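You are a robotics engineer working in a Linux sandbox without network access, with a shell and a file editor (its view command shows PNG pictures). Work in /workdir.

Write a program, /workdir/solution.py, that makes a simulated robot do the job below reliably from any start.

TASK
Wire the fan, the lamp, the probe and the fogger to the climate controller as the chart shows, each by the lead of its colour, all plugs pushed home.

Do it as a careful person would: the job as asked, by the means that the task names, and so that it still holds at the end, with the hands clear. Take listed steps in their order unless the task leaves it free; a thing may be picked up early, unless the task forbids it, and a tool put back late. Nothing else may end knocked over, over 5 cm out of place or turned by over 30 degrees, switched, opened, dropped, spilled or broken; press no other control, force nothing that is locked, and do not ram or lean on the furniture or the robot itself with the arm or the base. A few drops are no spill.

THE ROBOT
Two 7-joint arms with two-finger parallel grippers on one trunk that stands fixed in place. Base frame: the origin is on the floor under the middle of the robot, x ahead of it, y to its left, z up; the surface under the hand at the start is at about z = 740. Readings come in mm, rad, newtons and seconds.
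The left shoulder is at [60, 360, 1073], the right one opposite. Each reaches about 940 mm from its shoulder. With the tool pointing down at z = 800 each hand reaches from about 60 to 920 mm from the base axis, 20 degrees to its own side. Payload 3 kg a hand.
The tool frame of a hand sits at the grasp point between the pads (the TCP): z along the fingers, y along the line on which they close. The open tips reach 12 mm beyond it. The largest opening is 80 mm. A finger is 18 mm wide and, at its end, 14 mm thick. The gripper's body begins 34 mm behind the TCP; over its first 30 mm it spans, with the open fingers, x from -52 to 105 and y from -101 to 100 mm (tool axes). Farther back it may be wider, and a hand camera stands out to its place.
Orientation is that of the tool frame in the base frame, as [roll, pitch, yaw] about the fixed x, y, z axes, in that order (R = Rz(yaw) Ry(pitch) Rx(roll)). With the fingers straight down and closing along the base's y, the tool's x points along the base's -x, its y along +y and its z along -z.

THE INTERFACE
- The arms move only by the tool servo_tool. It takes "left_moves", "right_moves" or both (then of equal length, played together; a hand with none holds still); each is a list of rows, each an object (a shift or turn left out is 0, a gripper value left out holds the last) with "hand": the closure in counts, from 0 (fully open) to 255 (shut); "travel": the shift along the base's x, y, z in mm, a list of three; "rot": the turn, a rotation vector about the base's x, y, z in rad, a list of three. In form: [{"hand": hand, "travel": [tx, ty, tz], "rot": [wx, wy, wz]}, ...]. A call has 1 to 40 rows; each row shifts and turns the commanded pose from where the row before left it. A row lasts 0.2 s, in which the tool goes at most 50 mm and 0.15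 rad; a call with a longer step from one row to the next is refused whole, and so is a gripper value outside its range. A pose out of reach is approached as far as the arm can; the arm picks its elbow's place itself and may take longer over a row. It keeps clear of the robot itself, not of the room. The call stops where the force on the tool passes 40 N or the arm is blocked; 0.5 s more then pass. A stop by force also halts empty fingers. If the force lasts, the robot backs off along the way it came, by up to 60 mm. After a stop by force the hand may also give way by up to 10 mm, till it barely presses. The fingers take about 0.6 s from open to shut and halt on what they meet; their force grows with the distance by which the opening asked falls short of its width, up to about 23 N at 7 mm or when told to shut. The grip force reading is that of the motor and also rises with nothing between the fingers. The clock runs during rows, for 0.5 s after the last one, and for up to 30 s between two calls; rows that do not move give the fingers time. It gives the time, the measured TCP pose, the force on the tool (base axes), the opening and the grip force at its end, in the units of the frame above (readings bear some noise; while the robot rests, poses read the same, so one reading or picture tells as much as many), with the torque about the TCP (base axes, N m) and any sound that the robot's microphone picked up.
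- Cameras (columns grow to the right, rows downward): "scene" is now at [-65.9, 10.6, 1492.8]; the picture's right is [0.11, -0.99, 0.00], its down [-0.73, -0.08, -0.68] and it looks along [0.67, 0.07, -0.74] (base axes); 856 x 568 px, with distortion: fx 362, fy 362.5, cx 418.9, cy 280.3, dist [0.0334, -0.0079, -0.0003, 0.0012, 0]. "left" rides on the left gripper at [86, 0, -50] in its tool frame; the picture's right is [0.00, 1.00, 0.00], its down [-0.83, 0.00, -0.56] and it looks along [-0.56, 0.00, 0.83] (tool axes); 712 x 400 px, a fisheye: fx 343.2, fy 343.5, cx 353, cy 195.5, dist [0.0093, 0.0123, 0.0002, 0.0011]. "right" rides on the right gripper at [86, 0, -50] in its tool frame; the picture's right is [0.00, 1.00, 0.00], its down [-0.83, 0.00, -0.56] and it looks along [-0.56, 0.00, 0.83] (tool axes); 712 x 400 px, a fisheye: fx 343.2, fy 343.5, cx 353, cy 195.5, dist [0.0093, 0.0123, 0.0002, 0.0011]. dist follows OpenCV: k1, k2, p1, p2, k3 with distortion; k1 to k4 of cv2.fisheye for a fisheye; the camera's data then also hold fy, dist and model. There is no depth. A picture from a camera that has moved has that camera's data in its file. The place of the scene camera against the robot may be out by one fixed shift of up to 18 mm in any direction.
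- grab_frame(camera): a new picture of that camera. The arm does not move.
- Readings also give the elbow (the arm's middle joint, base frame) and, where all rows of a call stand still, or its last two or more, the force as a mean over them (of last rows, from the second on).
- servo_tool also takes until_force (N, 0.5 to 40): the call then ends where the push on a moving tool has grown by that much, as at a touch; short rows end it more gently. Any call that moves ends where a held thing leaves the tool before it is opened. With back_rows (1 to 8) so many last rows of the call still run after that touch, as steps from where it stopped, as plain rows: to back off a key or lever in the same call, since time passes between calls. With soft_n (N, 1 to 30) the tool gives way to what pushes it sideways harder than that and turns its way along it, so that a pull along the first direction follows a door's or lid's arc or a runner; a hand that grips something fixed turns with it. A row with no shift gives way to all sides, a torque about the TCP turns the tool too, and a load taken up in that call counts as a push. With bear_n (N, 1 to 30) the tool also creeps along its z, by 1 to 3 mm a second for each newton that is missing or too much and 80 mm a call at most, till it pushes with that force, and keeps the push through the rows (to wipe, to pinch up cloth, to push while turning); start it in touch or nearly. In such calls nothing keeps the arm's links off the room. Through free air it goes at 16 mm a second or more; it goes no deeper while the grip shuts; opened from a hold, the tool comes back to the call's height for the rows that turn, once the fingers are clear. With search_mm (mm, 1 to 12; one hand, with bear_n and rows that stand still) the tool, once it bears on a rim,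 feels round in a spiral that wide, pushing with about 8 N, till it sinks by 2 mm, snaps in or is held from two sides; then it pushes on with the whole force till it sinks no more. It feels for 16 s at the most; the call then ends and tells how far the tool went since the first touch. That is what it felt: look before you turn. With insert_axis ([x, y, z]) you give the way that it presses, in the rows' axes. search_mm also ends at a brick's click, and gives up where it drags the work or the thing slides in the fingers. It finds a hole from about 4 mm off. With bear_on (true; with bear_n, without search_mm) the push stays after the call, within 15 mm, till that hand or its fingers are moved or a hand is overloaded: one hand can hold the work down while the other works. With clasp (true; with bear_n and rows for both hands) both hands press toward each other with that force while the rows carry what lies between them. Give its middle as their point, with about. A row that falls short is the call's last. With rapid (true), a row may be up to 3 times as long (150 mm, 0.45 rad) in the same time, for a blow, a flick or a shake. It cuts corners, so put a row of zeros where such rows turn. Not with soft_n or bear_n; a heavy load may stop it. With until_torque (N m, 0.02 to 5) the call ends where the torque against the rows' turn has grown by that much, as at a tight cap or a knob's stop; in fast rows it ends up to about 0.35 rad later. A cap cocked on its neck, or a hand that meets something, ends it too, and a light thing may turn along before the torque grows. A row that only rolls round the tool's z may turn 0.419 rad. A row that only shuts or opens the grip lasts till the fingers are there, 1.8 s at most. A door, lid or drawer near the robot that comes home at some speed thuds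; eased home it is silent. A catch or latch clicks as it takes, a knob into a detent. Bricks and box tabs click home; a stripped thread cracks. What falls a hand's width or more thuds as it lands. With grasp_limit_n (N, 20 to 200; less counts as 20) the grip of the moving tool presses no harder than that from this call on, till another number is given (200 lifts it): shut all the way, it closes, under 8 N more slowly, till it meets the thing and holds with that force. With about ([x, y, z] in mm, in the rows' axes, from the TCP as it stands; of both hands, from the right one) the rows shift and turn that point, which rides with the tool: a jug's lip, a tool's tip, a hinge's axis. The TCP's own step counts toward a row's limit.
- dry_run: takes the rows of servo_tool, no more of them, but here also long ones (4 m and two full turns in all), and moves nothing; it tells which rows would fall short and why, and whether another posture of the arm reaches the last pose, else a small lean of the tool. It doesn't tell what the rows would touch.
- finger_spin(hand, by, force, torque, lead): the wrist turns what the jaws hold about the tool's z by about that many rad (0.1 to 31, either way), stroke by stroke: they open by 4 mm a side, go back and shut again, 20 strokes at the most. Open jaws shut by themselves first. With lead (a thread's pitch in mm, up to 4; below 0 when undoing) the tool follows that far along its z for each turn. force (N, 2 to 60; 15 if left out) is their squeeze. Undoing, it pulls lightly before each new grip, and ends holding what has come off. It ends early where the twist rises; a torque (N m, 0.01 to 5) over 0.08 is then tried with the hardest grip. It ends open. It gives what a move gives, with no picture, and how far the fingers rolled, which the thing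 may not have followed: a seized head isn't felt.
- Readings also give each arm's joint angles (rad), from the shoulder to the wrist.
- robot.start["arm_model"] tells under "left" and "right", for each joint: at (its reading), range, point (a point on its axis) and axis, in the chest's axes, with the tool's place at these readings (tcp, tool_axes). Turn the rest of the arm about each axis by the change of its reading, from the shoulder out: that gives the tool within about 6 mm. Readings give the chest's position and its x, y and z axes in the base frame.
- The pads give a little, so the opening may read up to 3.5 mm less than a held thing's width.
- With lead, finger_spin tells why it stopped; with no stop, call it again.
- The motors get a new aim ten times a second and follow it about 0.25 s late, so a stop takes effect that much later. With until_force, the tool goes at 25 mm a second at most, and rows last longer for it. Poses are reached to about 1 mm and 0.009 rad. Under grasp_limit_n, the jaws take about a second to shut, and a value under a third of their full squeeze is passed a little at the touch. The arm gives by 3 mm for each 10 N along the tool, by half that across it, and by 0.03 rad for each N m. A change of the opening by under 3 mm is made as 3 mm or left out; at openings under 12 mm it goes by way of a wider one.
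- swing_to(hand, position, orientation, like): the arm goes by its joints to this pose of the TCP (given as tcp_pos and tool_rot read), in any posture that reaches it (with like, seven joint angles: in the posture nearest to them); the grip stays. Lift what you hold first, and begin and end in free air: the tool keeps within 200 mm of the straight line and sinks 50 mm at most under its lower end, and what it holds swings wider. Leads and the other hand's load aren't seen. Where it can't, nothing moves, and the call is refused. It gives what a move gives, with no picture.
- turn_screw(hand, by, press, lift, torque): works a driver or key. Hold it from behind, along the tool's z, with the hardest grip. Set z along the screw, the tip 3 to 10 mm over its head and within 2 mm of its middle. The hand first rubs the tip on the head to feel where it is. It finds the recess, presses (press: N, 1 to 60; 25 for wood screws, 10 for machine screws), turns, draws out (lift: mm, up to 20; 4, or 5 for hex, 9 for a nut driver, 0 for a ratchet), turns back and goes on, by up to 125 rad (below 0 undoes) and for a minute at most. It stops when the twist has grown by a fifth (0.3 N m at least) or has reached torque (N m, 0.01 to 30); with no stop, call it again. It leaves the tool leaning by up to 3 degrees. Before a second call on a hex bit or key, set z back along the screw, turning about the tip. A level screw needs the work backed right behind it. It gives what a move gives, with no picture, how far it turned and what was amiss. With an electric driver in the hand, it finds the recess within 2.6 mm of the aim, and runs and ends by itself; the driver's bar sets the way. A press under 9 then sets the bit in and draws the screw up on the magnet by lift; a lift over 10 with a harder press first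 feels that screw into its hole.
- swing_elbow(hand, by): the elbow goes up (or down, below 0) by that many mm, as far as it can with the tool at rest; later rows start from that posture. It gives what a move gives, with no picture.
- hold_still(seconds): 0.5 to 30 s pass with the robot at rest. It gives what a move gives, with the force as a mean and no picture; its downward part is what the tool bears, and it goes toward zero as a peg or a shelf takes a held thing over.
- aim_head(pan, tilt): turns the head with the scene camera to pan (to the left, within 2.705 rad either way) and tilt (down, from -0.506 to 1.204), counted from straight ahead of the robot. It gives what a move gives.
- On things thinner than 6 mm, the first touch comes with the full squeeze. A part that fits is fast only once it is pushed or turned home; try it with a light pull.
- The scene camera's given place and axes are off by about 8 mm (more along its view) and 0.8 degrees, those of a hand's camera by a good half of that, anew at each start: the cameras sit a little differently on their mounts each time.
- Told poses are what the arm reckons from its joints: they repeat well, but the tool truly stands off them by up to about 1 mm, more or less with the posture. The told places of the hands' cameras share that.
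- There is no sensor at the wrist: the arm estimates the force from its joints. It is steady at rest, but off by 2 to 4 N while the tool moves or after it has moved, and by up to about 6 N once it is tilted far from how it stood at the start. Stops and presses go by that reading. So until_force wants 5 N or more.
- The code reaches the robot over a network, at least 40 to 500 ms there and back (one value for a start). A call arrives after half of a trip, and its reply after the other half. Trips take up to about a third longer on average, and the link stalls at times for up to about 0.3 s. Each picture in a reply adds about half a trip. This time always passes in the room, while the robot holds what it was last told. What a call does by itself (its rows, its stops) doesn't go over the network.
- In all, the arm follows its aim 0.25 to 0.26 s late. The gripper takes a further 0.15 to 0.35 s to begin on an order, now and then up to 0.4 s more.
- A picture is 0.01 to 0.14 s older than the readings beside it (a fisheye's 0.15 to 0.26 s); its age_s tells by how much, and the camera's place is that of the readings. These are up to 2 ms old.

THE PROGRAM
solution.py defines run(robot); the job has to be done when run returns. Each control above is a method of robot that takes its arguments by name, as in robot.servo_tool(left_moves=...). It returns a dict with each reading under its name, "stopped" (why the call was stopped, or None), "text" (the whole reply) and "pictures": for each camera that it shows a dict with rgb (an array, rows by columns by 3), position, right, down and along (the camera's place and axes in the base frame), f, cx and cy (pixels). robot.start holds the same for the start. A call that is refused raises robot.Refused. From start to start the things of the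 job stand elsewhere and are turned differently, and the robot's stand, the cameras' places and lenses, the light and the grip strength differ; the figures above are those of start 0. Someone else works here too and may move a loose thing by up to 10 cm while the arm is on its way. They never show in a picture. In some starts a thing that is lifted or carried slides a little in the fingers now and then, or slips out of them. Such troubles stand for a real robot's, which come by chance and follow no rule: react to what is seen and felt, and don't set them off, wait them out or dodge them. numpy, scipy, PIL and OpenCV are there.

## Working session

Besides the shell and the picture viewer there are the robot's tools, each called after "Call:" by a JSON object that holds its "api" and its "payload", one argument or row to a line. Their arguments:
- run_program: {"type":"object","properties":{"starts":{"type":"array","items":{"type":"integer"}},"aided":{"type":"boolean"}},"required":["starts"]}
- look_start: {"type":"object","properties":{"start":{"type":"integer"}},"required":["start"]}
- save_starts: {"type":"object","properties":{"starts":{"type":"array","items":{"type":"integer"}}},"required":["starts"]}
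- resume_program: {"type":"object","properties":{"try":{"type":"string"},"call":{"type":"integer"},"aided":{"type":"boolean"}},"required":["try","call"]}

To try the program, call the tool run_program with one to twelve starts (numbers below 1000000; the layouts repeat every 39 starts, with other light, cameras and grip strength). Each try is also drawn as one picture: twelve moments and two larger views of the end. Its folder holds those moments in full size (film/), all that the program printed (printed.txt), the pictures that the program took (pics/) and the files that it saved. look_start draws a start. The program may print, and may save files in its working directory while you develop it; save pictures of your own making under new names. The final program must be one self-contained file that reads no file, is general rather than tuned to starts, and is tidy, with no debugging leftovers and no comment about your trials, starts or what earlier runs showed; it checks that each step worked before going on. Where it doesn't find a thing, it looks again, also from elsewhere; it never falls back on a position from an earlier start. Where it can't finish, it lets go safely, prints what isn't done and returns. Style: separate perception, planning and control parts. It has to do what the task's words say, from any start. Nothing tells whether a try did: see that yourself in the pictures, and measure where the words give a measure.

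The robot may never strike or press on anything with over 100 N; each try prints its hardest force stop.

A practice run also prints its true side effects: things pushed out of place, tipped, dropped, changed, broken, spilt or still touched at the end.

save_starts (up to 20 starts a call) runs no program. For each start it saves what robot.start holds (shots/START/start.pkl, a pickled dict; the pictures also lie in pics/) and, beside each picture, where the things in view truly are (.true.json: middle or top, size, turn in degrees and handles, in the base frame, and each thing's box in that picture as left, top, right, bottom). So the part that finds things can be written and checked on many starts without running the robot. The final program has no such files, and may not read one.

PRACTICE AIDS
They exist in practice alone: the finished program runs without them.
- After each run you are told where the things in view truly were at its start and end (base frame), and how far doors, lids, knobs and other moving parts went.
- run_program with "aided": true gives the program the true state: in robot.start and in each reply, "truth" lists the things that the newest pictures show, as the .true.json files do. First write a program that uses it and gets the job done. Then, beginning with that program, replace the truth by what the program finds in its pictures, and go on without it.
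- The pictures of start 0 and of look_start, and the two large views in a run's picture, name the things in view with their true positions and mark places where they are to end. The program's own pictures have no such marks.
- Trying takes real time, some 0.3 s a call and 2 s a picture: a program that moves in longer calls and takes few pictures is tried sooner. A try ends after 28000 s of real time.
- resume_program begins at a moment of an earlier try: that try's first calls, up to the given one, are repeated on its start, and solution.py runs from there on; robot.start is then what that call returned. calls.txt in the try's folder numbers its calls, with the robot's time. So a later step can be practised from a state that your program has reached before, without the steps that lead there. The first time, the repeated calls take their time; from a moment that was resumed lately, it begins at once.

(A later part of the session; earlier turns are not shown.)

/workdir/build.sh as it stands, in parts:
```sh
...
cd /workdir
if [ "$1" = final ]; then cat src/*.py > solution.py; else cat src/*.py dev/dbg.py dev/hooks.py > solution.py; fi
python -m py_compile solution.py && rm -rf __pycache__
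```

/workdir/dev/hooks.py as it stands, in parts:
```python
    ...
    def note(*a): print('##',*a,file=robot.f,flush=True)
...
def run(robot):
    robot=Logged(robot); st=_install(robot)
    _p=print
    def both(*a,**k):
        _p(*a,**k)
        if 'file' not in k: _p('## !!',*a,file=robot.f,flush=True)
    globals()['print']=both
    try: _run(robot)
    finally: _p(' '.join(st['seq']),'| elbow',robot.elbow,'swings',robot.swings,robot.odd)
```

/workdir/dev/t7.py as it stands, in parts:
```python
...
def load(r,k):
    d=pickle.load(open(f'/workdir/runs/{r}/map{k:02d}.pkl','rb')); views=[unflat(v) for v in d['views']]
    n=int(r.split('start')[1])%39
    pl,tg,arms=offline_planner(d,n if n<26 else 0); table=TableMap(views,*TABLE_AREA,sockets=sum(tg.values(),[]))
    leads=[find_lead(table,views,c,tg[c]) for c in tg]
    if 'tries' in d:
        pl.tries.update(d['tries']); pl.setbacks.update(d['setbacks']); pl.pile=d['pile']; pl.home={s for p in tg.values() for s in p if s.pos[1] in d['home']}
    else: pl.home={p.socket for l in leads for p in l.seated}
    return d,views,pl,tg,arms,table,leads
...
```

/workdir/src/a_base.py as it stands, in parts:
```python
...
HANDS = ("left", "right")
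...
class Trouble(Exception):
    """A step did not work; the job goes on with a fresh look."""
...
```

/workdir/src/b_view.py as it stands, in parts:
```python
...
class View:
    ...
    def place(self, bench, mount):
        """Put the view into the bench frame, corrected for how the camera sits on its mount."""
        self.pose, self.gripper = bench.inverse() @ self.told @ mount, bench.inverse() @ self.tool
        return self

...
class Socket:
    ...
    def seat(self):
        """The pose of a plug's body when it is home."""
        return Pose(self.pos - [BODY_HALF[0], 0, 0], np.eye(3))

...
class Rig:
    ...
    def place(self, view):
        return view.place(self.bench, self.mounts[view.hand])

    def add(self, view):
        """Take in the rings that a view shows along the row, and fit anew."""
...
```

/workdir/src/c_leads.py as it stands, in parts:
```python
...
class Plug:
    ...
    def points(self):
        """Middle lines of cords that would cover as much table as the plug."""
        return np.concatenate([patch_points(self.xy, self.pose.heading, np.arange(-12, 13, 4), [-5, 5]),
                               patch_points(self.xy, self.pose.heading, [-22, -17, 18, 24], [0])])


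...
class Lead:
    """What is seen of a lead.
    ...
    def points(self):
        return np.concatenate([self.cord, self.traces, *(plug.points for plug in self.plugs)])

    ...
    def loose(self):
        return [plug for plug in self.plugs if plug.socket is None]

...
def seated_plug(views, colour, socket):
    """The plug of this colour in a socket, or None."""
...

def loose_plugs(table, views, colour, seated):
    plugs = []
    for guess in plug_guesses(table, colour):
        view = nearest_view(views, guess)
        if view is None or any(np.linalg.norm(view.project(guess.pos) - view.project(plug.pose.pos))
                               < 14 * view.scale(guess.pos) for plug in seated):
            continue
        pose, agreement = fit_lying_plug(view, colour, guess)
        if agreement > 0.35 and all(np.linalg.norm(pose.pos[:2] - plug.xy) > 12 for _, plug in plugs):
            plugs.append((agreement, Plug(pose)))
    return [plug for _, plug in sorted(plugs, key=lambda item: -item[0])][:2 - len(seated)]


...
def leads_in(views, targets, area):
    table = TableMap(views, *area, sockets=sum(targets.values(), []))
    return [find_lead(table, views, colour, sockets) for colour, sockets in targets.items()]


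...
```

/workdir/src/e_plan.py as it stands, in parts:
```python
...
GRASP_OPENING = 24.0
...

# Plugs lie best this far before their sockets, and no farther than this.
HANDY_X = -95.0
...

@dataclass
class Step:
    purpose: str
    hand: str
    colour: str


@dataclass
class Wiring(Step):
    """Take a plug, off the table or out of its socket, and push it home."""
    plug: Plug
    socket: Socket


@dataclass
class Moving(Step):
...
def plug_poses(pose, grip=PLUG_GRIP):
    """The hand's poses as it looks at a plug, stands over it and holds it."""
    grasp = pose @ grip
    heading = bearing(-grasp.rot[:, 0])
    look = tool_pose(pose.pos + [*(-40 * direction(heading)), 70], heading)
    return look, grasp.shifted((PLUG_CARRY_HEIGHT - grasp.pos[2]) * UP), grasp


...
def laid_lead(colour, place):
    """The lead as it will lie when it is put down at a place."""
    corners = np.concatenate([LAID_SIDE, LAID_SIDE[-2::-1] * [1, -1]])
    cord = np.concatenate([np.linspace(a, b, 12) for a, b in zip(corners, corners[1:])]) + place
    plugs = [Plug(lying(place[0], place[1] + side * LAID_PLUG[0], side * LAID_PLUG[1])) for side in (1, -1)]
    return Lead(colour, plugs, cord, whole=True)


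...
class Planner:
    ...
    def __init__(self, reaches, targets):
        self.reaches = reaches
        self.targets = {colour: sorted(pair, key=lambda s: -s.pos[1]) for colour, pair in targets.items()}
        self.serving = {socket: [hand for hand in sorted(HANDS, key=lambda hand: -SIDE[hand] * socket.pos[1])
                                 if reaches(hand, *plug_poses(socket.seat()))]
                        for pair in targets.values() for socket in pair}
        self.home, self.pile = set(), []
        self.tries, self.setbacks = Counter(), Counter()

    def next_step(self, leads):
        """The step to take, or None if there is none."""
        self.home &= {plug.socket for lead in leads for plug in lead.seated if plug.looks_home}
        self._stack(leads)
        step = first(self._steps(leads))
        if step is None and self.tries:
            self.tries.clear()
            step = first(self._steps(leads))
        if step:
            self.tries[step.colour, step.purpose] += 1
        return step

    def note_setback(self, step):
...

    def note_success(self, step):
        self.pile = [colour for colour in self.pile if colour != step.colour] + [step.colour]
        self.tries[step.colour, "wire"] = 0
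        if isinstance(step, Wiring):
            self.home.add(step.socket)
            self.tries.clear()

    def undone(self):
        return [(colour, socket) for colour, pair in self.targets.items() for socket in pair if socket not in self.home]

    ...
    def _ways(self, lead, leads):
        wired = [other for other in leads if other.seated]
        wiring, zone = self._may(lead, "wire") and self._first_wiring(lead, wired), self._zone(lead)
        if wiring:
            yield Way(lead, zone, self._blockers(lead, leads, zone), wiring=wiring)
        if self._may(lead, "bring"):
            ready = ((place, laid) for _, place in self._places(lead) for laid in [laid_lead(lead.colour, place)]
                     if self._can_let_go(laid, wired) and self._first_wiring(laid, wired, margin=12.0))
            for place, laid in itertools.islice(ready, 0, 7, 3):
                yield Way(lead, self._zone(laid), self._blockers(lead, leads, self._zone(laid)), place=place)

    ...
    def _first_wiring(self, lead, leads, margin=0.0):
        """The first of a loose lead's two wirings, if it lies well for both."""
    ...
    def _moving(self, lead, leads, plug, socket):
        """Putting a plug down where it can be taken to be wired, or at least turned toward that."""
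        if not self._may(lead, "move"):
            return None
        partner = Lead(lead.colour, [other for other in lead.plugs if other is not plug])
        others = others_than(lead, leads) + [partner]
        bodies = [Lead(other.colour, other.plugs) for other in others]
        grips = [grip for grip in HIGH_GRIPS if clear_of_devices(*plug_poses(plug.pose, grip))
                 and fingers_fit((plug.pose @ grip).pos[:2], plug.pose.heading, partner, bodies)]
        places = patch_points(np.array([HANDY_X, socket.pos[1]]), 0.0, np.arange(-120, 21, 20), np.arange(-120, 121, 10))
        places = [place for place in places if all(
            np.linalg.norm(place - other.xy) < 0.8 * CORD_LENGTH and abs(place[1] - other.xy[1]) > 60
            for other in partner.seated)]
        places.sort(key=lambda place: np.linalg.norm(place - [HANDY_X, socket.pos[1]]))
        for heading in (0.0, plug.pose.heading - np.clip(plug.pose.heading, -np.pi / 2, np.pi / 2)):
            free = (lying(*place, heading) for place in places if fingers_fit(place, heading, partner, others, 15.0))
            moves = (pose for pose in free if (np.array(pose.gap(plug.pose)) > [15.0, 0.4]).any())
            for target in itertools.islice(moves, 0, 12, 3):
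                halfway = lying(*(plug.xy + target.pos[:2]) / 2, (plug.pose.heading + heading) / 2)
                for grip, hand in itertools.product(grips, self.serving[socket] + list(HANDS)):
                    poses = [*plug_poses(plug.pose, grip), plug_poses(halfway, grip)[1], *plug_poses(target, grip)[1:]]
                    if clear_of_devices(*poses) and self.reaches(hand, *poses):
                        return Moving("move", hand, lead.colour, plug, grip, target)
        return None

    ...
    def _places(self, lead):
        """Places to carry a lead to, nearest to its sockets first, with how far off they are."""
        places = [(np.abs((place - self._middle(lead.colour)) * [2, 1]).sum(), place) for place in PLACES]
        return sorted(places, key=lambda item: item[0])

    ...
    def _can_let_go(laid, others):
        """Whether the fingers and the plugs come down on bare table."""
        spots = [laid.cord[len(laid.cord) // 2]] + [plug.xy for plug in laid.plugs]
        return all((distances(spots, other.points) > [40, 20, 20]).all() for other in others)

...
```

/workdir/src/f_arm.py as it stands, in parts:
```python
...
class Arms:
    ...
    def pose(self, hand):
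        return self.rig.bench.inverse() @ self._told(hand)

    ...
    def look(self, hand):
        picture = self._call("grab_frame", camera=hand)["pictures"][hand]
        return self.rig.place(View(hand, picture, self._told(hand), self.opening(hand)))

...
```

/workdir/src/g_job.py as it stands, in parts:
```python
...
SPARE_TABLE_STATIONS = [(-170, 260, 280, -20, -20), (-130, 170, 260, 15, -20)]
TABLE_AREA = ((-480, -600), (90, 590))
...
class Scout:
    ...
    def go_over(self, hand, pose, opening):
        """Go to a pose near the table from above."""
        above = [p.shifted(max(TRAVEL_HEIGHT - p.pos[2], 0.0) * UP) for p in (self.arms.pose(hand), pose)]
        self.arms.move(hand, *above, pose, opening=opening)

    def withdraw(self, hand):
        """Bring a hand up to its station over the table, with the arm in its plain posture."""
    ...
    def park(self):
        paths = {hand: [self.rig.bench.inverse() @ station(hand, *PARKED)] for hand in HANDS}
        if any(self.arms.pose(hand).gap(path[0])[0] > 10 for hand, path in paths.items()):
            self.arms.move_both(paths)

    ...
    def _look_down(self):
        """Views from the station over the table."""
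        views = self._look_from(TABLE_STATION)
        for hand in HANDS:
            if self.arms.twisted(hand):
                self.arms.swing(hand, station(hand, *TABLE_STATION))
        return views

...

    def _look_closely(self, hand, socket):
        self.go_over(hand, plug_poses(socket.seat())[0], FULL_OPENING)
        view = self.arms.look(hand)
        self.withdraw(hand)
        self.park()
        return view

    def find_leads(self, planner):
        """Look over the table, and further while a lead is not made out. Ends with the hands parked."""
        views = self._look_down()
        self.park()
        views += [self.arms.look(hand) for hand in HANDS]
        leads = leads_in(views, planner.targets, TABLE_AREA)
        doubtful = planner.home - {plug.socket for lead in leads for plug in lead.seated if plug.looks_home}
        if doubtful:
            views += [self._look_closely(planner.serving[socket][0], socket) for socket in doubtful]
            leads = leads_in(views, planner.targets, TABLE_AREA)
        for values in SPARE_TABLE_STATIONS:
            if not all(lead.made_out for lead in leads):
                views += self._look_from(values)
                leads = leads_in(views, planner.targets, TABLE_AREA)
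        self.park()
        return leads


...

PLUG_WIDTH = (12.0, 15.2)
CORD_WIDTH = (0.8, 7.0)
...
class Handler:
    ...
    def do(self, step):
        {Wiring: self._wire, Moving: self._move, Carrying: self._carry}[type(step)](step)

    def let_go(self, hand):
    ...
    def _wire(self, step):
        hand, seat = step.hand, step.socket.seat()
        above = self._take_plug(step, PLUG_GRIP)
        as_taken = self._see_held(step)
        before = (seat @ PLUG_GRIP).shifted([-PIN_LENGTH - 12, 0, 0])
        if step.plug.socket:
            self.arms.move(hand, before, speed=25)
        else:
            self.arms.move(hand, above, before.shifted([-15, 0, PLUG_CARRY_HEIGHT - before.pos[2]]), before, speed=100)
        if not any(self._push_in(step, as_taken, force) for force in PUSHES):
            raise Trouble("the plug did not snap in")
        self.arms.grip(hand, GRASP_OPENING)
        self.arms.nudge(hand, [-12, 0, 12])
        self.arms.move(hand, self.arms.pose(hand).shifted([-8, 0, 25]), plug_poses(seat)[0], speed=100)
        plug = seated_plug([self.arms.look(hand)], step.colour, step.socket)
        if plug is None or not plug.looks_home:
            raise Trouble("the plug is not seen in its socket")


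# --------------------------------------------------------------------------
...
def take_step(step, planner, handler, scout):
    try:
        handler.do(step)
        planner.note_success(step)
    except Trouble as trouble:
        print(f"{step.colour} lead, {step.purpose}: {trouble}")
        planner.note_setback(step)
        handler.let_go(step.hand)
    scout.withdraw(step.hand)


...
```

```bash
cd /workdir && python - <<'E'
def sub(f,a,b):
    s=open(f).read(); assert s.count(a)==1,(f,a,s.count(a)); open(f,'w').write(s.replace(a,b))
f='src/e_plan.py'
sub(f,'''@dataclass
class Way:''','''@dataclass
class Seating:
    """A plug as a hand's camera saw it right after it had been pushed home."""
    hand: str
    colour: str
    plug: Plug

    def holds(self, view):
        """Whether the plug is still as deep in a later view from the same place."""
        plug = seated_plug([view], self.colour, self.plug.socket)
        return plug is not None and plug.pose.pos[0] > self.plug.pose.pos[0] - 1.2


@dataclass
class Way:''')
sub(f,"self.home, self.pile = set(), []","self.home, self.pile = {}, []")
sub(f,'''        self.home &= {plug.socket for lead in leads for plug in lead.seated if plug.looks_home}
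''','')
sub(f,'''    def note_success(self, step):
        self.pile = [colour for colour in self.pile if colour != step.colour] + [step.colour]
        self.tries[step.colour, "wire"] = 0
        if isinstance(step, Wiring):
            self.home.add(step.socket)
            self.tries.clear()
''','''    def note_success(self, step, seating):
        self.pile = [colour for colour in self.pile if colour != step.colour] + [step.colour]
        self.tries[step.colour, "wire"] = 0
        if seating:
            self.home[step.socket] = seating
            self.tries.clear()
''')
sub(f,'''            ready = ((place, laid) for _, place in self._places(lead) for laid in [laid_lead(lead.colour, place)]
                     if self._can_let_go(laid, wired) and self._first_wiring(laid, wired, margin=12.0))
''','''            layings = [(place, laid_lead(lead.colour, place)) for _, place in self._places(lead)]
            ready = ((place, laid) for margin in (12.0, 3.0) for place, laid in layings
                     if self._can_let_go(laid, wired) and self._first_wiring(laid, wired, margin))
''')
sub(f,'''        bodies = [Lead(other.colour, other.plugs) for other in others]
''','''        raised = [Lead(other.colour, other.plugs, other.points[other.points[:, 0] > HANGING_X] if other.seated
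                       else other.cord[:0]) for other in others]
''')
sub(f,'plug.pose.heading, partner, bodies)]','plug.pose.heading, partner, raised)]')
sub(f,'''# Plugs lie best this far''','''# The cord of a wired plug hangs over the table up to here.
HANGING_X = -150.0

# Plugs lie best this far''')
f='src/g_job.py'
s=open(f).read()
a=s.index('    def _look_closely('); b=s.index('        for values in SPARE_TABLE_STATIONS:')
s=s[:a]+'''    def confirm(self, home, sockets):
        """Look closely at plugs that were pushed home, and strike out those that have come loose."""
        for socket in sockets:
            seating = home[socket]
            self.go_over(seating.hand, plug_poses(socket.seat())[0], GRASP_OPENING)
            if not seating.holds(self.arms.look(seating.hand)):
                print(f"the {seating.colour} plug is no longer home in {socket}")
                del home[socket]
            self.withdraw(seating.hand)
            self.park()

    def find_leads(self, planner):
        """Look over the table, and further while a lead is not made out. Ends with the hands parked."""
        views = self._look_down()
        self.park()
        views += [self.arms.look(hand) for hand in HANDS]
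        leads = leads_in(views, planner.targets, TABLE_AREA)
        doubtful = planner.home.keys() - {plug.socket for lead in leads for plug in lead.seated if plug.looks_home}
        if doubtful:
            views += self.confirm(planner.home, doubtful)
            leads = leads_in(views, planner.targets, TABLE_AREA)
'''+s[b:]
open(f,'w').write(s)
E
grep -n "confirm" -A12 src/g_job.py | head -60
```

```text
101:    def confirm(self, home, sockets):
102-        """Look closely at plugs that were pushed home, and strike out those that have come loose."""
103-        for socket in sockets:
104-            seating = home[socket]
105-            self.go_over(seating.hand, plug_poses(socket.seat())[0], GRASP_OPENING)
106-            if not seating.holds(self.arms.look(seating.hand)):
107-                print(f"the {seating.colour} plug is no longer home in {socket}")
108-                del home[socket]
109-            self.withdraw(seating.hand)
110-            self.park()
111-
112-    def find_leads(self, planner):
113-        """Look over the table, and further while a lead is not made out. Ends with the hands parked."""
--
120:            views += self.confirm(planner.home, doubtful)
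121-            leads = leads_in(views, planner.targets, TABLE_AREA)
122-        for values in SPARE_TABLE_STATIONS:
123-            if not all(lead.made_out for lead in leads):
124-                views += self._look_from(values)
125-                leads = leads_in(views, planner.targets, TABLE_AREA)
126-        self.park()
127-        return leads
128-
129-
130-# --------------------------------------------------------------------------
131-# Control: handling plugs and cords
132-# --------------------------------------------------------------------------
```

```bash
cd /workdir && python - <<'E'
def sub(f,a,b):
    s=open(f).read(); assert s.count(a)==1,(f,a,s.count(a)); open(f,'w').write(s.replace(a,b))
f='src/e_plan.py'
s=open(f).read(); a=s.index('@dataclass\nclass Seating'); b=s.index('@dataclass\nclass Way'); cls=s[a:b]; open(f,'w').write(s[:a]+s[b:])
sub('src/c_leads.py','def loose_plugs(',cls+'def loose_plugs(')
sub(f,'''    def undone(self):''','''    def note_loose(self, seating):
        del self.home[seating.plug.socket]

    def to_confirm(self, leads):
        """The seatings to look at closely: any that looks amiss from afar, and all of them at the end."""
        seen = {plug.socket for lead in leads for plug in lead.seated if plug.looks_home}
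        return [seating for socket, seating in self.home.items() if socket not in seen or not self.undone()]

    def undone(self):''')
f='src/g_job.py'
s=open(f).read()
a=s.index('    def confirm('); b=s.index('        for values in SPARE_TABLE_STATIONS:')
s=s[:a]+'''    def _look_again(self, seating):
        self.go_over(seating.hand, plug_poses(seating.plug.socket.seat())[0], GRASP_OPENING)
        view = self.arms.look(seating.hand)
        self.withdraw(seating.hand)
        self.park()
        return view

    def find_leads(self, planner):
        """Look over the table, and further while a lead is not made out. Ends with the hands parked."""
        views = self._look_down()
        self.park()
        views += [self.arms.look(hand) for hand in HANDS]
        leads = leads_in(views, planner.targets, TABLE_AREA)
        seatings = planner.to_confirm(leads)
        for seating in seatings:
            views.append(self._look_again(seating))
            if not seating.holds(views[-1]):
                print(f"{seating.colour} lead: its plug has come loose in {seating.plug.socket}")
                planner.note_loose(seating)
        if seatings:
            leads = leads_in(views, planner.targets, TABLE_AREA)
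'''+s[b:]
open(f,'w').write(s)
sub(f,"PLUG_WIDTH = (12.0, 15.2)","PLUG_WIDTH = (12.0, 14.3)")
sub(f,'''        {Wiring: self._wire, Moving: self._move, Carrying: self._carry}[type(step)](step)
''','''        """Take a step; gives the seating if it was to wire a plug."""
        return {Wiring: self._wire, Moving: self._move, Carrying: self._carry}[type(step)](step)
''')
sub(f,'''            raise Trouble("the plug is not seen in its socket")
''','''            raise Trouble("the plug is not seen in its socket")
        return Seating(hand, step.colour, plug)
''')
sub(f,'''        handler.do(step)
        planner.note_success(step)
''','''        planner.note_success(step, handler.do(step))
''')
sub('dev/t7.py',"pl.home={s for p in tg.values() for s in p if s.pos[1] in d['home']}","pl.home={s:None for p in tg.values() for s in p if s.pos[1] in d['home']}")
sub('dev/hooks.py',"    return st\n","""    ho=Seating.holds
    def holds(s,view):
        p=seated_plug([view],s.colour,s.plug.socket); d=None if p is None else round(float(p.pose.pos[0]-s.plug.pose.pos[0]),1); note('holds',s.colour,d); st.setdefault('holds',[]).append(d); return ho(s,view)
    Seating.holds=holds
    return st
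""")
sub('dev/hooks.py',"robot.swings,robot.odd)","robot.swings,robot.odd,'holds',st.get('holds'))")
E
N=3 python dev/t7.py 023_start45:10 023_start45:14 023_start45:15 023_start45:18 022_start18:4; ./build.sh
```

```text
023_start45:10 ('bring', 'right', 'green', array([-400.7,   10.7]), array([-276., -280.])) 0.7
023_start45:10 ('bring', 'right', 'green', array([-400.7,   10.7]), array([-276., -280.])) 0.4
023_start45:10 ('bring', 'left', 'blue', array([-281.5,  361.7]), array([-276.,  160.])) 0.3
023_start45:14 ('bring', 'right', 'green', array([-290.1, -270. ]), array([-276.,  -60.])) 0.4
023_start45:14 ('bring', 'right', 'green', array([-290.1, -270. ]), array([-276.,  -60.])) 0.3
023_start45:14 ('wire', 'right', 'green', array([ -97.3, -322.6]), -287) 0.0
023_start45:15 ('drag', 'left', 'green', array([-201.8, -195.1]), array([-241.8, -195.1])) 0.1
023_start45:15 ('drag', 'left', 'green', array([-201.8, -195.1]), array([-241.8, -195.1])) 0.1
023_start45:15 ('drag', 'left', 'green', array([-201.8, -195.1]), array([-241.8, -195.1])) 0.2
023_start45:18 ('move', 'right', 'green', array([-168.4, -153.8]), array([-95. , -34.7]), 0) 0.0
023_start45:18 ('move', 'right', 'green', array([-168.4, -153.8]), array([-95. , -34.7]), 0) 0.0
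023_start45:18 ('drag', 'left', 'green', array([-201.2, -194. ]), array([-241.2, -194. ])) 0.0
022_start18:4 ('park', 'right', 'red', array([-243.2, -136. ]), array([-351.,  -40.])) 0.9
022_start18:4 ('park', 'right', 'red', array([-243.2, -136. ]), array([-351.,  -40.])) 0.5
022_start18:4 ('wire', 'right', 'red', array([-94.8, -35.7]), -59) 0.2
```

Call:
{"api": "run_program", "payload": {
  "starts": [45,43,46,47,48,53,54,55,56,58,59,60],
  "aided": true
}}

```text
start 45: the program ran to its end; ended at 781 s after 408 calls; force stops 0; side effects: none; picture: runs/024_start45/film.png
truly, at the start (base frame, mm): blue lead middle [436.0, -154.0, 743.0]; blue plug middle [567.0, -139.0, 747.0], turned -110.0 degrees; blue plug middle [526.0, -251.0, 747.0], turned -110.0 degrees; yellow lead middle [516.0, 66.0, 744.0]; yellow plug middle [589.0, 176.0, 747.0], turned -60.0 degrees; yellow plug middle [648.0, 72.0, 747.0], turned -60.0 degrees; green lead middle [581.0, 179.0, 743.0]; green plug middle [685.0, 264.0, 747.0], turned -77.0 degrees; green plug middle [712.0, 148.0, 747.0], turned -77.0 degrees; red lead middle [529.0, -102.0, 744.0]; red plug middle [590.0, 15.0, 747.0], turned -56.0 degrees; red plug middle [657.0, -85.0, 747.0], turned -56.0 degrees; stock orchid middle [886.0, -484.0, 858.0], turned -70.0 degrees
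truly, at the end (base frame, mm): blue lead middle [604.0, 163.0, 754.0]; blue plug middle [721.0, 215.0, 772.0], turned -90.0 degrees; blue plug middle [721.0, 106.0, 772.0], turned -90.0 degrees; yellow lead middle [619.0, 193.0, 753.0]; yellow plug middle [721.0, 325.0, 771.0], turned -90.0 degrees; yellow plug middle [721.0, 62.0, 772.0], turned -90.0 degrees; green lead middle [618.0, -115.0, 756.0]; green plug middle [723.0, 18.0, 772.0], turned -90.0 degrees; green plug middle [723.0, -245.0, 772.0], turned -90.0 degrees; red lead middle [605.0, -84.0, 752.0]; red plug middle [720.0, -26.0, 771.0], turned -90.0 degrees; red plug middle [720.0, -134.0, 772.0], turned -92.0 degrees
All four leads are wired.
pY pG wY wY pR pB bR wR wR bG wG wG bB wB wB n+ | elbow 431 swings 0 [] holds [0.9, 0.2, 0.6, -1.0, 0.1, 0.2, 0.4, 0.5]

start 43: the program ran to its end; ended at 1006 s after 536 calls; force stops 0; side effects: none; picture: runs/024_start43/film.png
truly, at the start (base frame, mm): blue lead middle [470.0, -189.0, 743.0]; blue plug middle [593.0, -142.0, 747.0], turned -96.0 degrees; blue plug middle [580.0, -261.0, 747.0], turned -96.0 degrees; yellow lead middle [569.0, -38.0, 743.0]; yellow plug middle [642.0, 72.0, 747.0], turned -61.0 degrees; yellow plug middle [701.0, -33.0, 747.0], turned -61.0 degrees; green lead middle [537.0, 258.0, 743.0]; green plug middle [671.0, 256.0, 747.0], turned -117.0 degrees; green plug middle [616.0, 149.0, 747.0], turned -117.0 degrees; red lead middle [656.0, -90.0, 746.0]; red plug middle [793.0, -77.0, 747.0], turned -116.0 degrees; red plug middle [740.0, -185.0, 747.0], turned -116.0 degrees
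truly, at the end (base frame, mm): blue lead middle [604.0, 163.0, 753.0]; blue plug middle [721.0, 215.0, 772.0], turned -90.0 degrees; blue plug middle [721.0, 106.0, 772.0], turned -90.0 degrees; yellow lead middle [618.0, 195.0, 758.0]; yellow plug middle [721.0, 325.0, 772.0], turned -90.0 degrees; yellow plug middle [721.0, 62.0, 772.0], turned -90.0 degrees; green lead middle [617.0, -114.0, 759.0]; green plug middle [723.0, 18.0, 772.0], turned -90.0 degrees; green plug middle [723.0, -245.0, 772.0], turned -90.0 degrees; red lead middle [605.0, -97.0, 756.0]; red plug middle [721.0, -26.0, 772.0], turned -90.0 degrees; red plug middle [721.0, -135.0, 772.0], turned -90.0 degrees
red lead: its plug has come loose in the controller socket FOG
red lead: its plug has come loose in the controller socket FOG
All four leads are wired.
pG bB wB wB pR pY bR wR wR pG bY wY wY bG wG wG rR+ rR+ n+ | elbow 455 swings 2 [(424, 'pop'), (484, 'pop')] holds [-0.6, -0.3, -1.2, -1.2, -0.2, -0.4, -0.3, 0.1, -0.8, -0.6, -0.5, -0.2, -0.4, -0.0, 0.6, -2.2, -0.4, 0.5, -0.9, 0.6, -0.1, -0.0, -0.4, -0.9]

start 46: the program ran to its end; ended at 788 s after 401 calls; force stops 0; side effects: none; picture: runs/024_start46/film.png
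truly, at the start (base frame, mm): blue lead middle [585.0, -233.0, 743.0]; blue plug middle [694.0, -158.0, 747.0], turned -82.0 degrees; blue plug middle [709.0, -277.0, 747.0], turned -82.0 degrees; yellow lead middle [553.0, 10.0, 743.0]; yellow plug middle [642.0, 107.0, 747.0], turned -69.0 degrees; yellow plug middle [684.0, -6.0, 747.0], turned -70.0 degrees; green lead middle [555.0, 389.0, 743.0]; green plug middle [670.0, 459.0, 747.0], turned -85.0 degrees; green plug middle [680.0, 340.0, 747.0], turned -85.0 degrees; red lead middle [546.0, -16.0, 744.0]; red plug middle [666.0, 39.0, 747.0], turned -91.0 degrees; red plug middle [662.0, -81.0, 747.0], turned -91.0 degrees
truly, at the end (base frame, mm): blue lead middle [604.0, 209.0, 755.0]; blue plug middle [721.0, 265.0, 772.0], turned -90.0 degrees; blue plug middle [721.0, 156.0, 772.0], turned -90.0 degrees; yellow lead middle [619.0, 243.0, 754.0]; yellow plug middle [721.0, 375.0, 772.0], turned -90.0 degrees; yellow plug middle [721.0, 112.0, 772.0], turned -90.0 degrees; green lead middle [618.0, -65.0, 757.0]; green plug middle [723.0, 68.0, 772.0], turned -90.0 degrees; green plug middle [723.0, -195.0, 772.0], turned -90.0 degrees; red lead middle [605.0, -33.0, 753.0]; red plug middle [721.0, 24.0, 772.0], turned -90.0 degrees; red plug middle [721.0, -85.0, 772.0], turned -90.0 degrees
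All four leads are wired.
pG pB wR wR bY wY wY pB bB wB wB pG bG wG wG n+ | elbow 466 swings 2 [] holds [-0.5, 0.6, 0.8, 0.3, 0.3, 0.2, -0.0, 0.2]

start 47: the program ran to its end; ended at 763 s after 384 calls; force stops 0; side effects: none; picture: runs/024_start47/film.png
truly, at the start (base frame, mm): blue lead middle [515.0, -281.0, 743.0]; blue plug middle [578.0, -164.0, 747.0], turned -55.0 degrees; blue plug middle [646.0, -263.0, 747.0], turned -55.0 degrees; yellow lead middle [515.0, 140.0, 744.0]; yellow plug middle [641.0, 178.0, 747.0], turned -100.0 degrees; yellow plug middle [620.0, 60.0, 747.0], turned -100.0 degrees; green lead middle [532.0, 348.0, 743.0]; green plug middle [666.0, 353.0, 747.0], turned -115.0 degrees; green plug middle [616.0, 244.0, 747.0], turned -115.0 degrees; red lead middle [516.0, 36.0, 743.0]; red plug middle [624.0, 112.0, 747.0], turned -82.0 degrees; red plug middle [640.0, -7.0, 747.0], turned -82.0 degrees; stock orchid middle [886.0, -484.0, 858.0], turned -70.0 degrees
truly, at the end (base frame, mm): blue lead middle [604.0, 164.0, 755.0]; blue plug middle [721.0, 215.0, 772.0], turned -90.0 degrees; blue plug middle [721.0, 106.0, 772.0], turned -90.0 degrees; yellow lead middle [619.0, 194.0, 754.0]; yellow plug middle [721.0, 325.0, 772.0], turned -90.0 degrees; yellow plug middle [721.0, 62.0, 772.0], turned -91.0 degrees; green lead middle [618.0, -115.0, 758.0]; green plug middle [723.0, 18.0, 772.0], turned -90.0 degrees; green plug middle [723.0, -245.0, 772.0], turned -90.0 degrees; red lead middle [605.0, -82.0, 753.0]; red plug middle [721.0, -26.0, 772.0], turned -90.0 degrees; red plug middle [721.0, -135.0, 772.0], turned -90.0 degrees
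All four leads are wired.
pY wR wR pG bY wY wY pB bG wG wG bB wB wB n+ | elbow 427 swings 3 [] holds [-0.2, 0.1, -0.1, -0.1, -0.2, -0.5, 0.4, -0.2]

start 48: the program ran to its end; ended at 1213 s after 712 calls; force stops 0; side effects: none; picture: runs/024_start48/film.png
truly, at the start (base frame, mm): blue lead middle [563.0, -147.0, 743.0]; blue plug middle [695.0, -133.0, 747.0], turned -111.0 degrees; blue plug middle [652.0, -244.0, 747.0], turned -111.0 degrees; yellow lead middle [619.0, 170.0, 743.0]; yellow plug middle [728.0, 221.0, 747.0], turned -81.0 degrees; yellow plug middle [747.0, 103.0, 747.0], turned -81.0 degrees; green lead middle [481.0, 288.0, 743.0]; green plug middle [615.0, 286.0, 747.0], turned -117.0 degrees; green plug middle [560.0, 179.0, 747.0], turned -117.0 degrees; red lead middle [553.0, -43.0, 744.0]; red plug middle [657.0, 36.0, 747.0], turned -78.0 degrees; red plug middle [682.0, -82.0, 747.0], turned -85.0 degrees
truly, at the end (base frame, mm): blue lead middle [654.0, 213.0, 755.0]; blue plug middle [771.0, 265.0, 772.0], turned -90.0 degrees; blue plug middle [771.0, 156.0, 772.0], turned -90.0 degrees; yellow lead middle [670.0, 255.0, 754.0]; yellow plug middle [771.0, 375.0, 772.0], turned -90.0 degrees; yellow plug middle [771.0, 112.0, 772.0], turned -90.0 degrees; green lead middle [668.0, -63.0, 757.0]; green plug middle [773.0, 68.0, 772.0], turned -90.0 degrees; green plug middle [773.0, -195.0, 772.0], turned -90.0 degrees; red lead middle [655.0, -31.0, 753.0]; red plug middle [771.0, 24.0, 772.0], turned -90.0 degrees; red plug middle [771.0, -86.0, 772.0], turned -89.0 degrees
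blue lead: its plug has come loose in the device socket FAN
green lead: its plug has come loose in the controller socket PROBE
yellow lead: its plug has come loose in the controller socket LAMP
blue lead: its plug has come loose in the controller socket FAN
yellow lead: its plug has come loose in the controller socket LAMP
blue lead: its plug has come loose in the controller socket FAN
green lead: its plug has come loose in the device socket PROBE
green lead: its plug has come loose in the controller socket PROBE
green lead, reseat: something is under the fingers
All four leads are wired.
bR wR wR pG wY wY bB wB wB bG wG wG rG+ rB rY+ rB rY+ rB rG+ rG rG n+ | elbow 406 swings 0 [(358, 'pop'), (387, 'pop'), (447, 'pop'), (475, 'pop'), (534, 'pop'), (561, 'pop'), (620, 'pop'), (660, 'pop')] holds [1.4, -0.4, -1.1, -0.2, -1.4, -0.8, -0.3, -1.3, -0.4, -0.4, -1.9, 0.2, -1.5, -0.5, 0.1, -0.4, 1.8, 0.2, -0.1, -1.1, -0.4, -0.6, -2.0, -1.3, 1.1, -0.5, 0.3, -1.4, -1.3, -0.6, -1.1, -0.7, 0.5, -0.6, -0.2, -0.3, -0.9, -0.9, -0.0, 0.2]

start 53: the program ran to its end; ended at 734 s after 382 calls; force stops 0; side effects: none; picture: runs/024_start53/film.png
truly, at the start (base frame, mm): blue lead middle [477.0, -145.0, 743.0]; blue plug middle [567.0, -48.0, 747.0], turned -70.0 degrees; blue plug middle [609.0, -161.0, 747.0], turned -70.0 degrees; yellow lead middle [568.0, 73.0, 743.0]; yellow plug middle [643.0, 182.0, 747.0], turned -61.0 degrees; yellow plug middle [698.0, 77.0, 747.0], turned -62.0 degrees; green lead middle [555.0, 362.0, 743.0]; green plug middle [689.0, 347.0, 747.0], turned -123.0 degrees; green plug middle [623.0, 246.0, 747.0], turned -123.0 degrees; red lead middle [580.0, -19.0, 745.0]; red plug middle [704.0, 27.0, 747.0], turned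 -94.0 degrees; red plug middle [689.0, -92.0, 747.0], turned -96.0 degrees
truly, at the end (base frame, mm): blue lead middle [604.0, 164.0, 755.0]; blue plug middle [721.0, 215.0, 772.0], turned -90.0 degrees; blue plug middle [721.0, 106.0, 772.0], turned -90.0 degrees; yellow lead middle [619.0, 194.0, 754.0]; yellow plug middle [721.0, 325.0, 772.0], turned -90.0 degrees; yellow plug middle [721.0, 62.0, 772.0], turned -90.0 degrees; green lead middle [618.0, -114.0, 758.0]; green plug middle [723.0, 18.0, 772.0], turned -90.0 degrees; green plug middle [723.0, -245.0, 772.0], turned -90.0 degrees; red lead middle [604.0, -82.0, 753.0]; red plug middle [721.0, -26.0, 772.0], turned -91.0 degrees; red plug middle [721.0, -135.0, 772.0], turned -90.0 degrees
All four leads are wired.
pB bR wR wR pG bY wY wY bG wG wG bB wB wB n+ | elbow 440 swings 2 [] holds [-0.2, 0.5, -0.1, -0.4, 0.7, 0.3, 0.4, 0.1]

start 54: the program ran to its end; ended at 887 s after 463 calls; force stops 0; side effects: none; picture: runs/024_start54/film.png
truly, at the start (base frame, mm): blue lead middle [469.0, -227.0, 743.0]; blue plug middle [588.0, -169.0, 747.0], turned -91.0 degrees; blue plug middle [585.0, -289.0, 747.0], turned -91.0 degrees; yellow lead middle [524.0, 30.0, 743.0]; yellow plug middle [642.0, 89.0, 747.0], turned -91.0 degrees; yellow plug middle [641.0, -32.0, 747.0], turned -92.0 degrees; green lead middle [554.0, 338.0, 743.0]; green plug middle [687.0, 351.0, 747.0], turned -111.0 degrees; green plug middle [644.0, 239.0, 747.0], turned -111.0 degrees; red lead middle [476.0, 3.0, 744.0]; red plug middle [598.0, 48.0, 747.0], turned -97.0 degrees; red plug middle [588.0, -73.0, 747.0], turned -95.0 degrees
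truly, at the end (base frame, mm): blue lead middle [604.0, 163.0, 755.0]; blue plug middle [721.0, 215.0, 772.0], turned -90.0 degrees; blue plug middle [721.0, 106.0, 772.0], turned -90.0 degrees; yellow lead middle [619.0, 194.0, 754.0]; yellow plug middle [721.0, 325.0, 772.0], turned -90.0 degrees; yellow plug middle [721.0, 62.0, 772.0], turned -90.0 degrees; green lead middle [618.0, -114.0, 758.0]; green plug middle [723.0, 18.0, 772.0], turned -90.0 degrees; green plug middle [723.0, -245.0, 772.0], turned -90.0 degrees; red lead middle [604.0, -82.0, 753.0]; red plug middle [721.0, -26.0, 772.0], turned -90.0 degrees; red plug middle [721.0, -135.0, 772.0], turned -90.0 degrees
yellow lead: its plug has come loose in the controller socket LAMP
All four leads are wired.
pB pR pY bR wR wR bG wY wY bG wG wG bB wB wB rY+ n+ | elbow 428 swings 2 [(412, 'pop')] holds [-0.2, -0.5, -1.4, -0.4, 0.6, -0.7, 0.1, -0.3, 0.1, -1.1, -0.4, 0.2, -0.0, 0.4, -0.2, -0.7]

start 55: the program ran to its end; ended at 806 s after 401 calls; force stops 0; side effects: none; picture: runs/024_start55/film.png
truly, at the start (base frame, mm): blue lead middle [465.0, -15.0, 743.0]; blue plug middle [595.0, 10.0, 747.0], turned -106.0 degrees; blue plug middle [561.0, -106.0, 747.0], turned -106.0 degrees; yellow lead middle [569.0, 250.0, 743.0]; yellow plug middle [701.0, 242.0, 747.0], turned -121.0 degrees; yellow plug middle [640.0, 138.0, 747.0], turned -121.0 degrees; green lead middle [551.0, 397.0, 743.0]; green plug middle [670.0, 458.0, 747.0], turned -89.0 degrees; green plug middle [672.0, 338.0, 747.0], turned -89.0 degrees; red lead middle [564.0, 9.0, 744.0]; red plug middle [669.0, 92.0, 747.0], turned -79.0 degrees; red plug middle [691.0, -26.0, 747.0], turned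 -79.0 degrees
truly, at the end (base frame, mm): blue lead middle [604.0, 206.0, 755.0]; blue plug middle [721.0, 265.0, 772.0], turned -90.0 degrees; blue plug middle [721.0, 156.0, 772.0], turned -90.0 degrees; yellow lead middle [619.0, 243.0, 754.0]; yellow plug middle [721.0, 375.0, 772.0], turned -90.0 degrees; yellow plug middle [721.0, 112.0, 772.0], turned -90.0 degrees; green lead middle [618.0, -64.0, 758.0]; green plug middle [723.0, 68.0, 772.0], turned -90.0 degrees; green plug middle [723.0, -195.0, 772.0], turned -90.0 degrees; red lead middle [604.0, -31.0, 753.0]; red plug middle [721.0, 24.0, 772.0], turned -91.0 degrees; red plug middle [721.0, -85.0, 772.0], turned -90.0 degrees
All four leads are wired.
pY pR pG wY wY bB wB wB bR wR wR bG bG wG wG n+ | elbow 460 swings 2 [] holds [0.5, 0.2, 0.3, -0.6, -0.6, -0.6, -0.5, 0.2]

start 56: the program ran to its end; ended at 747 s after 398 calls; force stops 0; side effects: none; picture: runs/024_start56/film.png
truly, at the start (base frame, mm): blue lead middle [540.0, -236.0, 743.0]; blue plug middle [666.0, -197.0, 747.0], turned -100.0 degrees; blue plug middle [646.0, -315.0, 747.0], turned -100.0 degrees; yellow lead middle [480.0, 86.0, 744.0]; yellow plug middle [586.0, 165.0, 747.0], turned -81.0 degrees; yellow plug middle [605.0, 46.0, 747.0], turned -81.0 degrees; green lead middle [558.0, 204.0, 743.0]; green plug middle [677.0, 268.0, 747.0], turned -88.0 degrees; green plug middle [680.0, 148.0, 747.0], turned -88.0 degrees; red lead middle [587.0, -103.0, 743.0]; red plug middle [705.0, -44.0, 747.0], turned -90.0 degrees; red plug middle [704.0, -164.0, 747.0], turned -90.0 degrees
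truly, at the end (base frame, mm): blue lead middle [604.0, 163.0, 755.0]; blue plug middle [721.0, 215.0, 772.0], turned -89.0 degrees; blue plug middle [721.0, 106.0, 772.0], turned -90.0 degrees; yellow lead middle [619.0, 193.0, 754.0]; yellow plug middle [721.0, 325.0, 772.0], turned -90.0 degrees; yellow plug middle [721.0, 62.0, 772.0], turned -90.0 degrees; green lead middle [618.0, -112.0, 757.0]; green plug middle [723.0, 18.0, 772.0], turned -90.0 degrees; green plug middle [723.0, -245.0, 772.0], turned -91.0 degrees; red lead middle [605.0, -81.0, 753.0]; red plug middle [721.0, -26.0, 772.0], turned -90.0 degrees; red plug middle [721.0, -135.0, 772.0], turned -90.0 degrees
All four leads are wired.
bR wR wR pY pG bY wY wY pB bG wG wG bB wB wB n+ | elbow 420 swings 2 [] holds [-1.2, 0.5, -0.7, 0.6, 0.1, -0.1, -0.6, 0.1]

start 58: the program ran to its end; ended at 884 s after 423 calls; force stops 0; side effects: none; picture: runs/024_start58/film.png
truly, at the start (base frame, mm): blue lead middle [513.0, -253.0, 743.0]; blue plug middle [626.0, -184.0, 747.0], turned -86.0 degrees; blue plug middle [635.0, -304.0, 747.0], turned -86.0 degrees; yellow lead middle [581.0, -2.0, 743.0]; yellow plug middle [697.0, 63.0, 747.0], turned -88.0 degrees; yellow plug middle [701.0, -57.0, 747.0], turned -88.0 degrees; green lead middle [517.0, 294.0, 743.0]; green plug middle [644.0, 338.0, 747.0], turned -98.0 degrees; green plug middle [627.0, 219.0, 747.0], turned -98.0 degrees; red lead middle [502.0, -79.0, 744.0]; red plug middle [596.0, 14.0, 747.0], turned -73.0 degrees; red plug middle [632.0, -102.0, 747.0], turned -72.0 degrees
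truly, at the end (base frame, mm): blue lead middle [604.0, 163.0, 754.0]; blue plug middle [721.0, 215.0, 772.0], turned -90.0 degrees; blue plug middle [721.0, 106.0, 772.0], turned -90.0 degrees; yellow lead middle [619.0, 193.0, 754.0]; yellow plug middle [721.0, 325.0, 772.0], turned -89.0 degrees; yellow plug middle [721.0, 62.0, 772.0], turned -90.0 degrees; green lead middle [618.0, -114.0, 757.0]; green plug middle [723.0, 18.0, 772.0], turned -90.0 degrees; green plug middle [723.0, -245.0, 772.0], turned -90.0 degrees; red lead middle [604.0, -83.0, 752.0]; red plug middle [721.0, -26.0, 772.0], turned -90.0 degrees; red plug middle [720.0, -135.0, 771.0], turned -90.0 degrees
All four leads are wired.
pG pR bY wY wY bR wR wR pB bG bG wG wG bB wB wB n+ | elbow 432 swings 3 [] holds [0.8, -0.3, -0.6, -0.2, -0.1, -1.0, 0.3, 0.0]

start 59: the program ran to its end; ended at 780 s after 402 calls; force stops 0; side effects: none; picture: runs/024_start59/film.png
truly, at the start (base frame, mm): blue lead middle [502.0, -131.0, 743.0]; blue plug middle [590.0, -32.0, 747.0], turned -68.0 degrees; blue plug middle [634.0, -143.0, 747.0], turned -68.0 degrees; yellow lead middle [564.0, 98.0, 743.0]; yellow plug middle [692.0, 133.0, 747.0], turned -102.0 degrees; yellow plug middle [667.0, 15.0, 747.0], turned -102.0 degrees; green lead middle [476.0, 265.0, 743.0]; green plug middle [607.0, 296.0, 747.0], turned -103.0 degrees; green plug middle [579.0, 179.0, 747.0], turned -103.0 degrees; red lead middle [581.0, 42.0, 744.0]; red plug middle [696.0, 89.0, 747.0], turned -88.0 degrees; red plug middle [701.0, -30.0, 747.0], turned -88.0 degrees
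truly, at the end (base frame, mm): blue lead middle [604.0, 214.0, 755.0]; blue plug middle [721.0, 265.0, 772.0], turned -90.0 degrees; blue plug middle [721.0, 156.0, 773.0], turned -90.0 degrees; yellow lead middle [619.0, 243.0, 754.0]; yellow plug middle [721.0, 375.0, 772.0], turned -90.0 degrees; yellow plug middle [721.0, 112.0, 772.0], turned -90.0 degrees; green lead middle [618.0, -64.0, 757.0]; green plug middle [723.0, 68.0, 772.0], turned -91.0 degrees; green plug middle [723.0, -195.0, 772.0], turned -90.0 degrees; red lead middle [606.0, -12.0, 753.0]; red plug middle [721.0, 24.0, 772.0], turned -90.0 degrees; red plug middle [721.0, -85.0, 772.0], turned -90.0 degrees
All four leads are wired.
pB pR pY bR wR wR pG wG wG bY wY wY bB wB wB n+ | elbow 536 swings 5 [] holds [0.7, -0.0, -0.3, 0.3, -0.5, 0.5, 0.1, -0.3]

start 60: the program ran to its end; ended at 1513 s after 894 calls; force stops 0; side effects: none; picture: runs/024_start60/film.png
truly, at the start (base frame, mm): blue lead middle [538.0, -314.0, 743.0]; blue plug middle [611.0, -204.0, 747.0], turned -60.0 degrees; blue plug middle [670.0, -308.0, 747.0], turned -60.0 degrees; yellow lead middle [567.0, 164.0, 743.0]; yellow plug middle [698.0, 182.0, 747.0], turned -109.0 degrees; yellow plug middle [659.0, 69.0, 747.0], turned -109.0 degrees; green lead middle [454.0, 274.0, 743.0]; green plug middle [572.0, 337.0, 747.0], turned -89.0 degrees; green plug middle [575.0, 217.0, 747.0], turned -90.0 degrees; red lead middle [587.0, -53.0, 743.0]; red plug middle [711.0, -9.0, 747.0], turned -97.0 degrees; red plug middle [696.0, -128.0, 747.0], turned -97.0 degrees; stock orchid middle [886.0, -484.0, 858.0], turned -70.0 degrees
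truly, at the end (base frame, mm): blue lead middle [604.0, 162.0, 754.0]; blue plug middle [721.0, 215.0, 772.0], turned -90.0 degrees; blue plug middle [721.0, 106.0, 772.0], turned -89.0 degrees; yellow lead middle [619.0, 193.0, 753.0]; yellow plug middle [721.0, 325.0, 771.0], turned -90.0 degrees; yellow plug middle [721.0, 62.0, 772.0], turned -90.0 degrees; green lead middle [618.0, -114.0, 757.0]; green plug middle [723.0, 18.0, 772.0], turned -90.0 degrees; green plug middle [723.0, -245.0, 772.0], turned -90.0 degrees; red lead middle [604.0, -85.0, 753.0]; red plug middle [721.0, -26.0, 772.0], turned -90.0 degrees; red plug middle [721.0, -135.0, 772.0], turned -90.0 degrees
blue lead: its plug has come loose in the device socket FAN
blue lead: its plug has come loose in the controller socket FAN
red lead: its plug has come loose in the controller socket FOG
green lead: its plug has come loose in the device socket PROBE
blue lead: its plug has come loose in the device socket FAN
green lead, reseat: something is under the fingers
blue lead: its plug has come loose in the controller socket FAN
green lead: its plug has come loose in the device socket PROBE
blue lead: its plug has come loose in the controller socket FAN
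red lead: its plug has come loose in the controller socket FOG
blue lead: its plug has come loose in the controller socket FAN
red lead: its plug has come loose in the controller socket FOG
All four leads are wired.
wR wR pG wY+ wY pB bG wG wG bB wB wB rB+ rB rR+ rG rG rB rB+ rG+ rB+ rR+ rR+ rB n+ | elbow 441 swings 3 [(362, 'pop'), (390, 'pop'), (450, 'pop'), (490, 'pop'), (517, 'pop'), (577, 'pop'), (636, 'pop'), (695, 'pop'), (756, 'pop'), (816, 'pop'), (843, 'pop')] holds [-0.5, -1.1, -0.4, -0.4, -1.1, -0.9, -1.9, -1.4, -0.4, -2.0, -0.2, -0.0, -1.5, -0.5, -3.1, -1.2, -0.3, -0.4, 0.5, -0.6, -1.8, -0.3, -0.9, -1.1, -0.3, -0.0, -0.1, -0.2, 0.5, -1.4, -0.7, -0.9, -0.1, -0.4, -0.0, -0.4, -0.9, -0.3, -2.0, -0.8, -0.3, -0.7, 0.1, -1.1, -2.0, -1.0, -1.0, -0.9, -0.1, -0.7, 0.4, -0.9, -0.9, -0.7, -1.2, -2.5, -0.6, -0.4, 0.9, -1.0, 0.2, -0.3, -0.4, -1.2]
```

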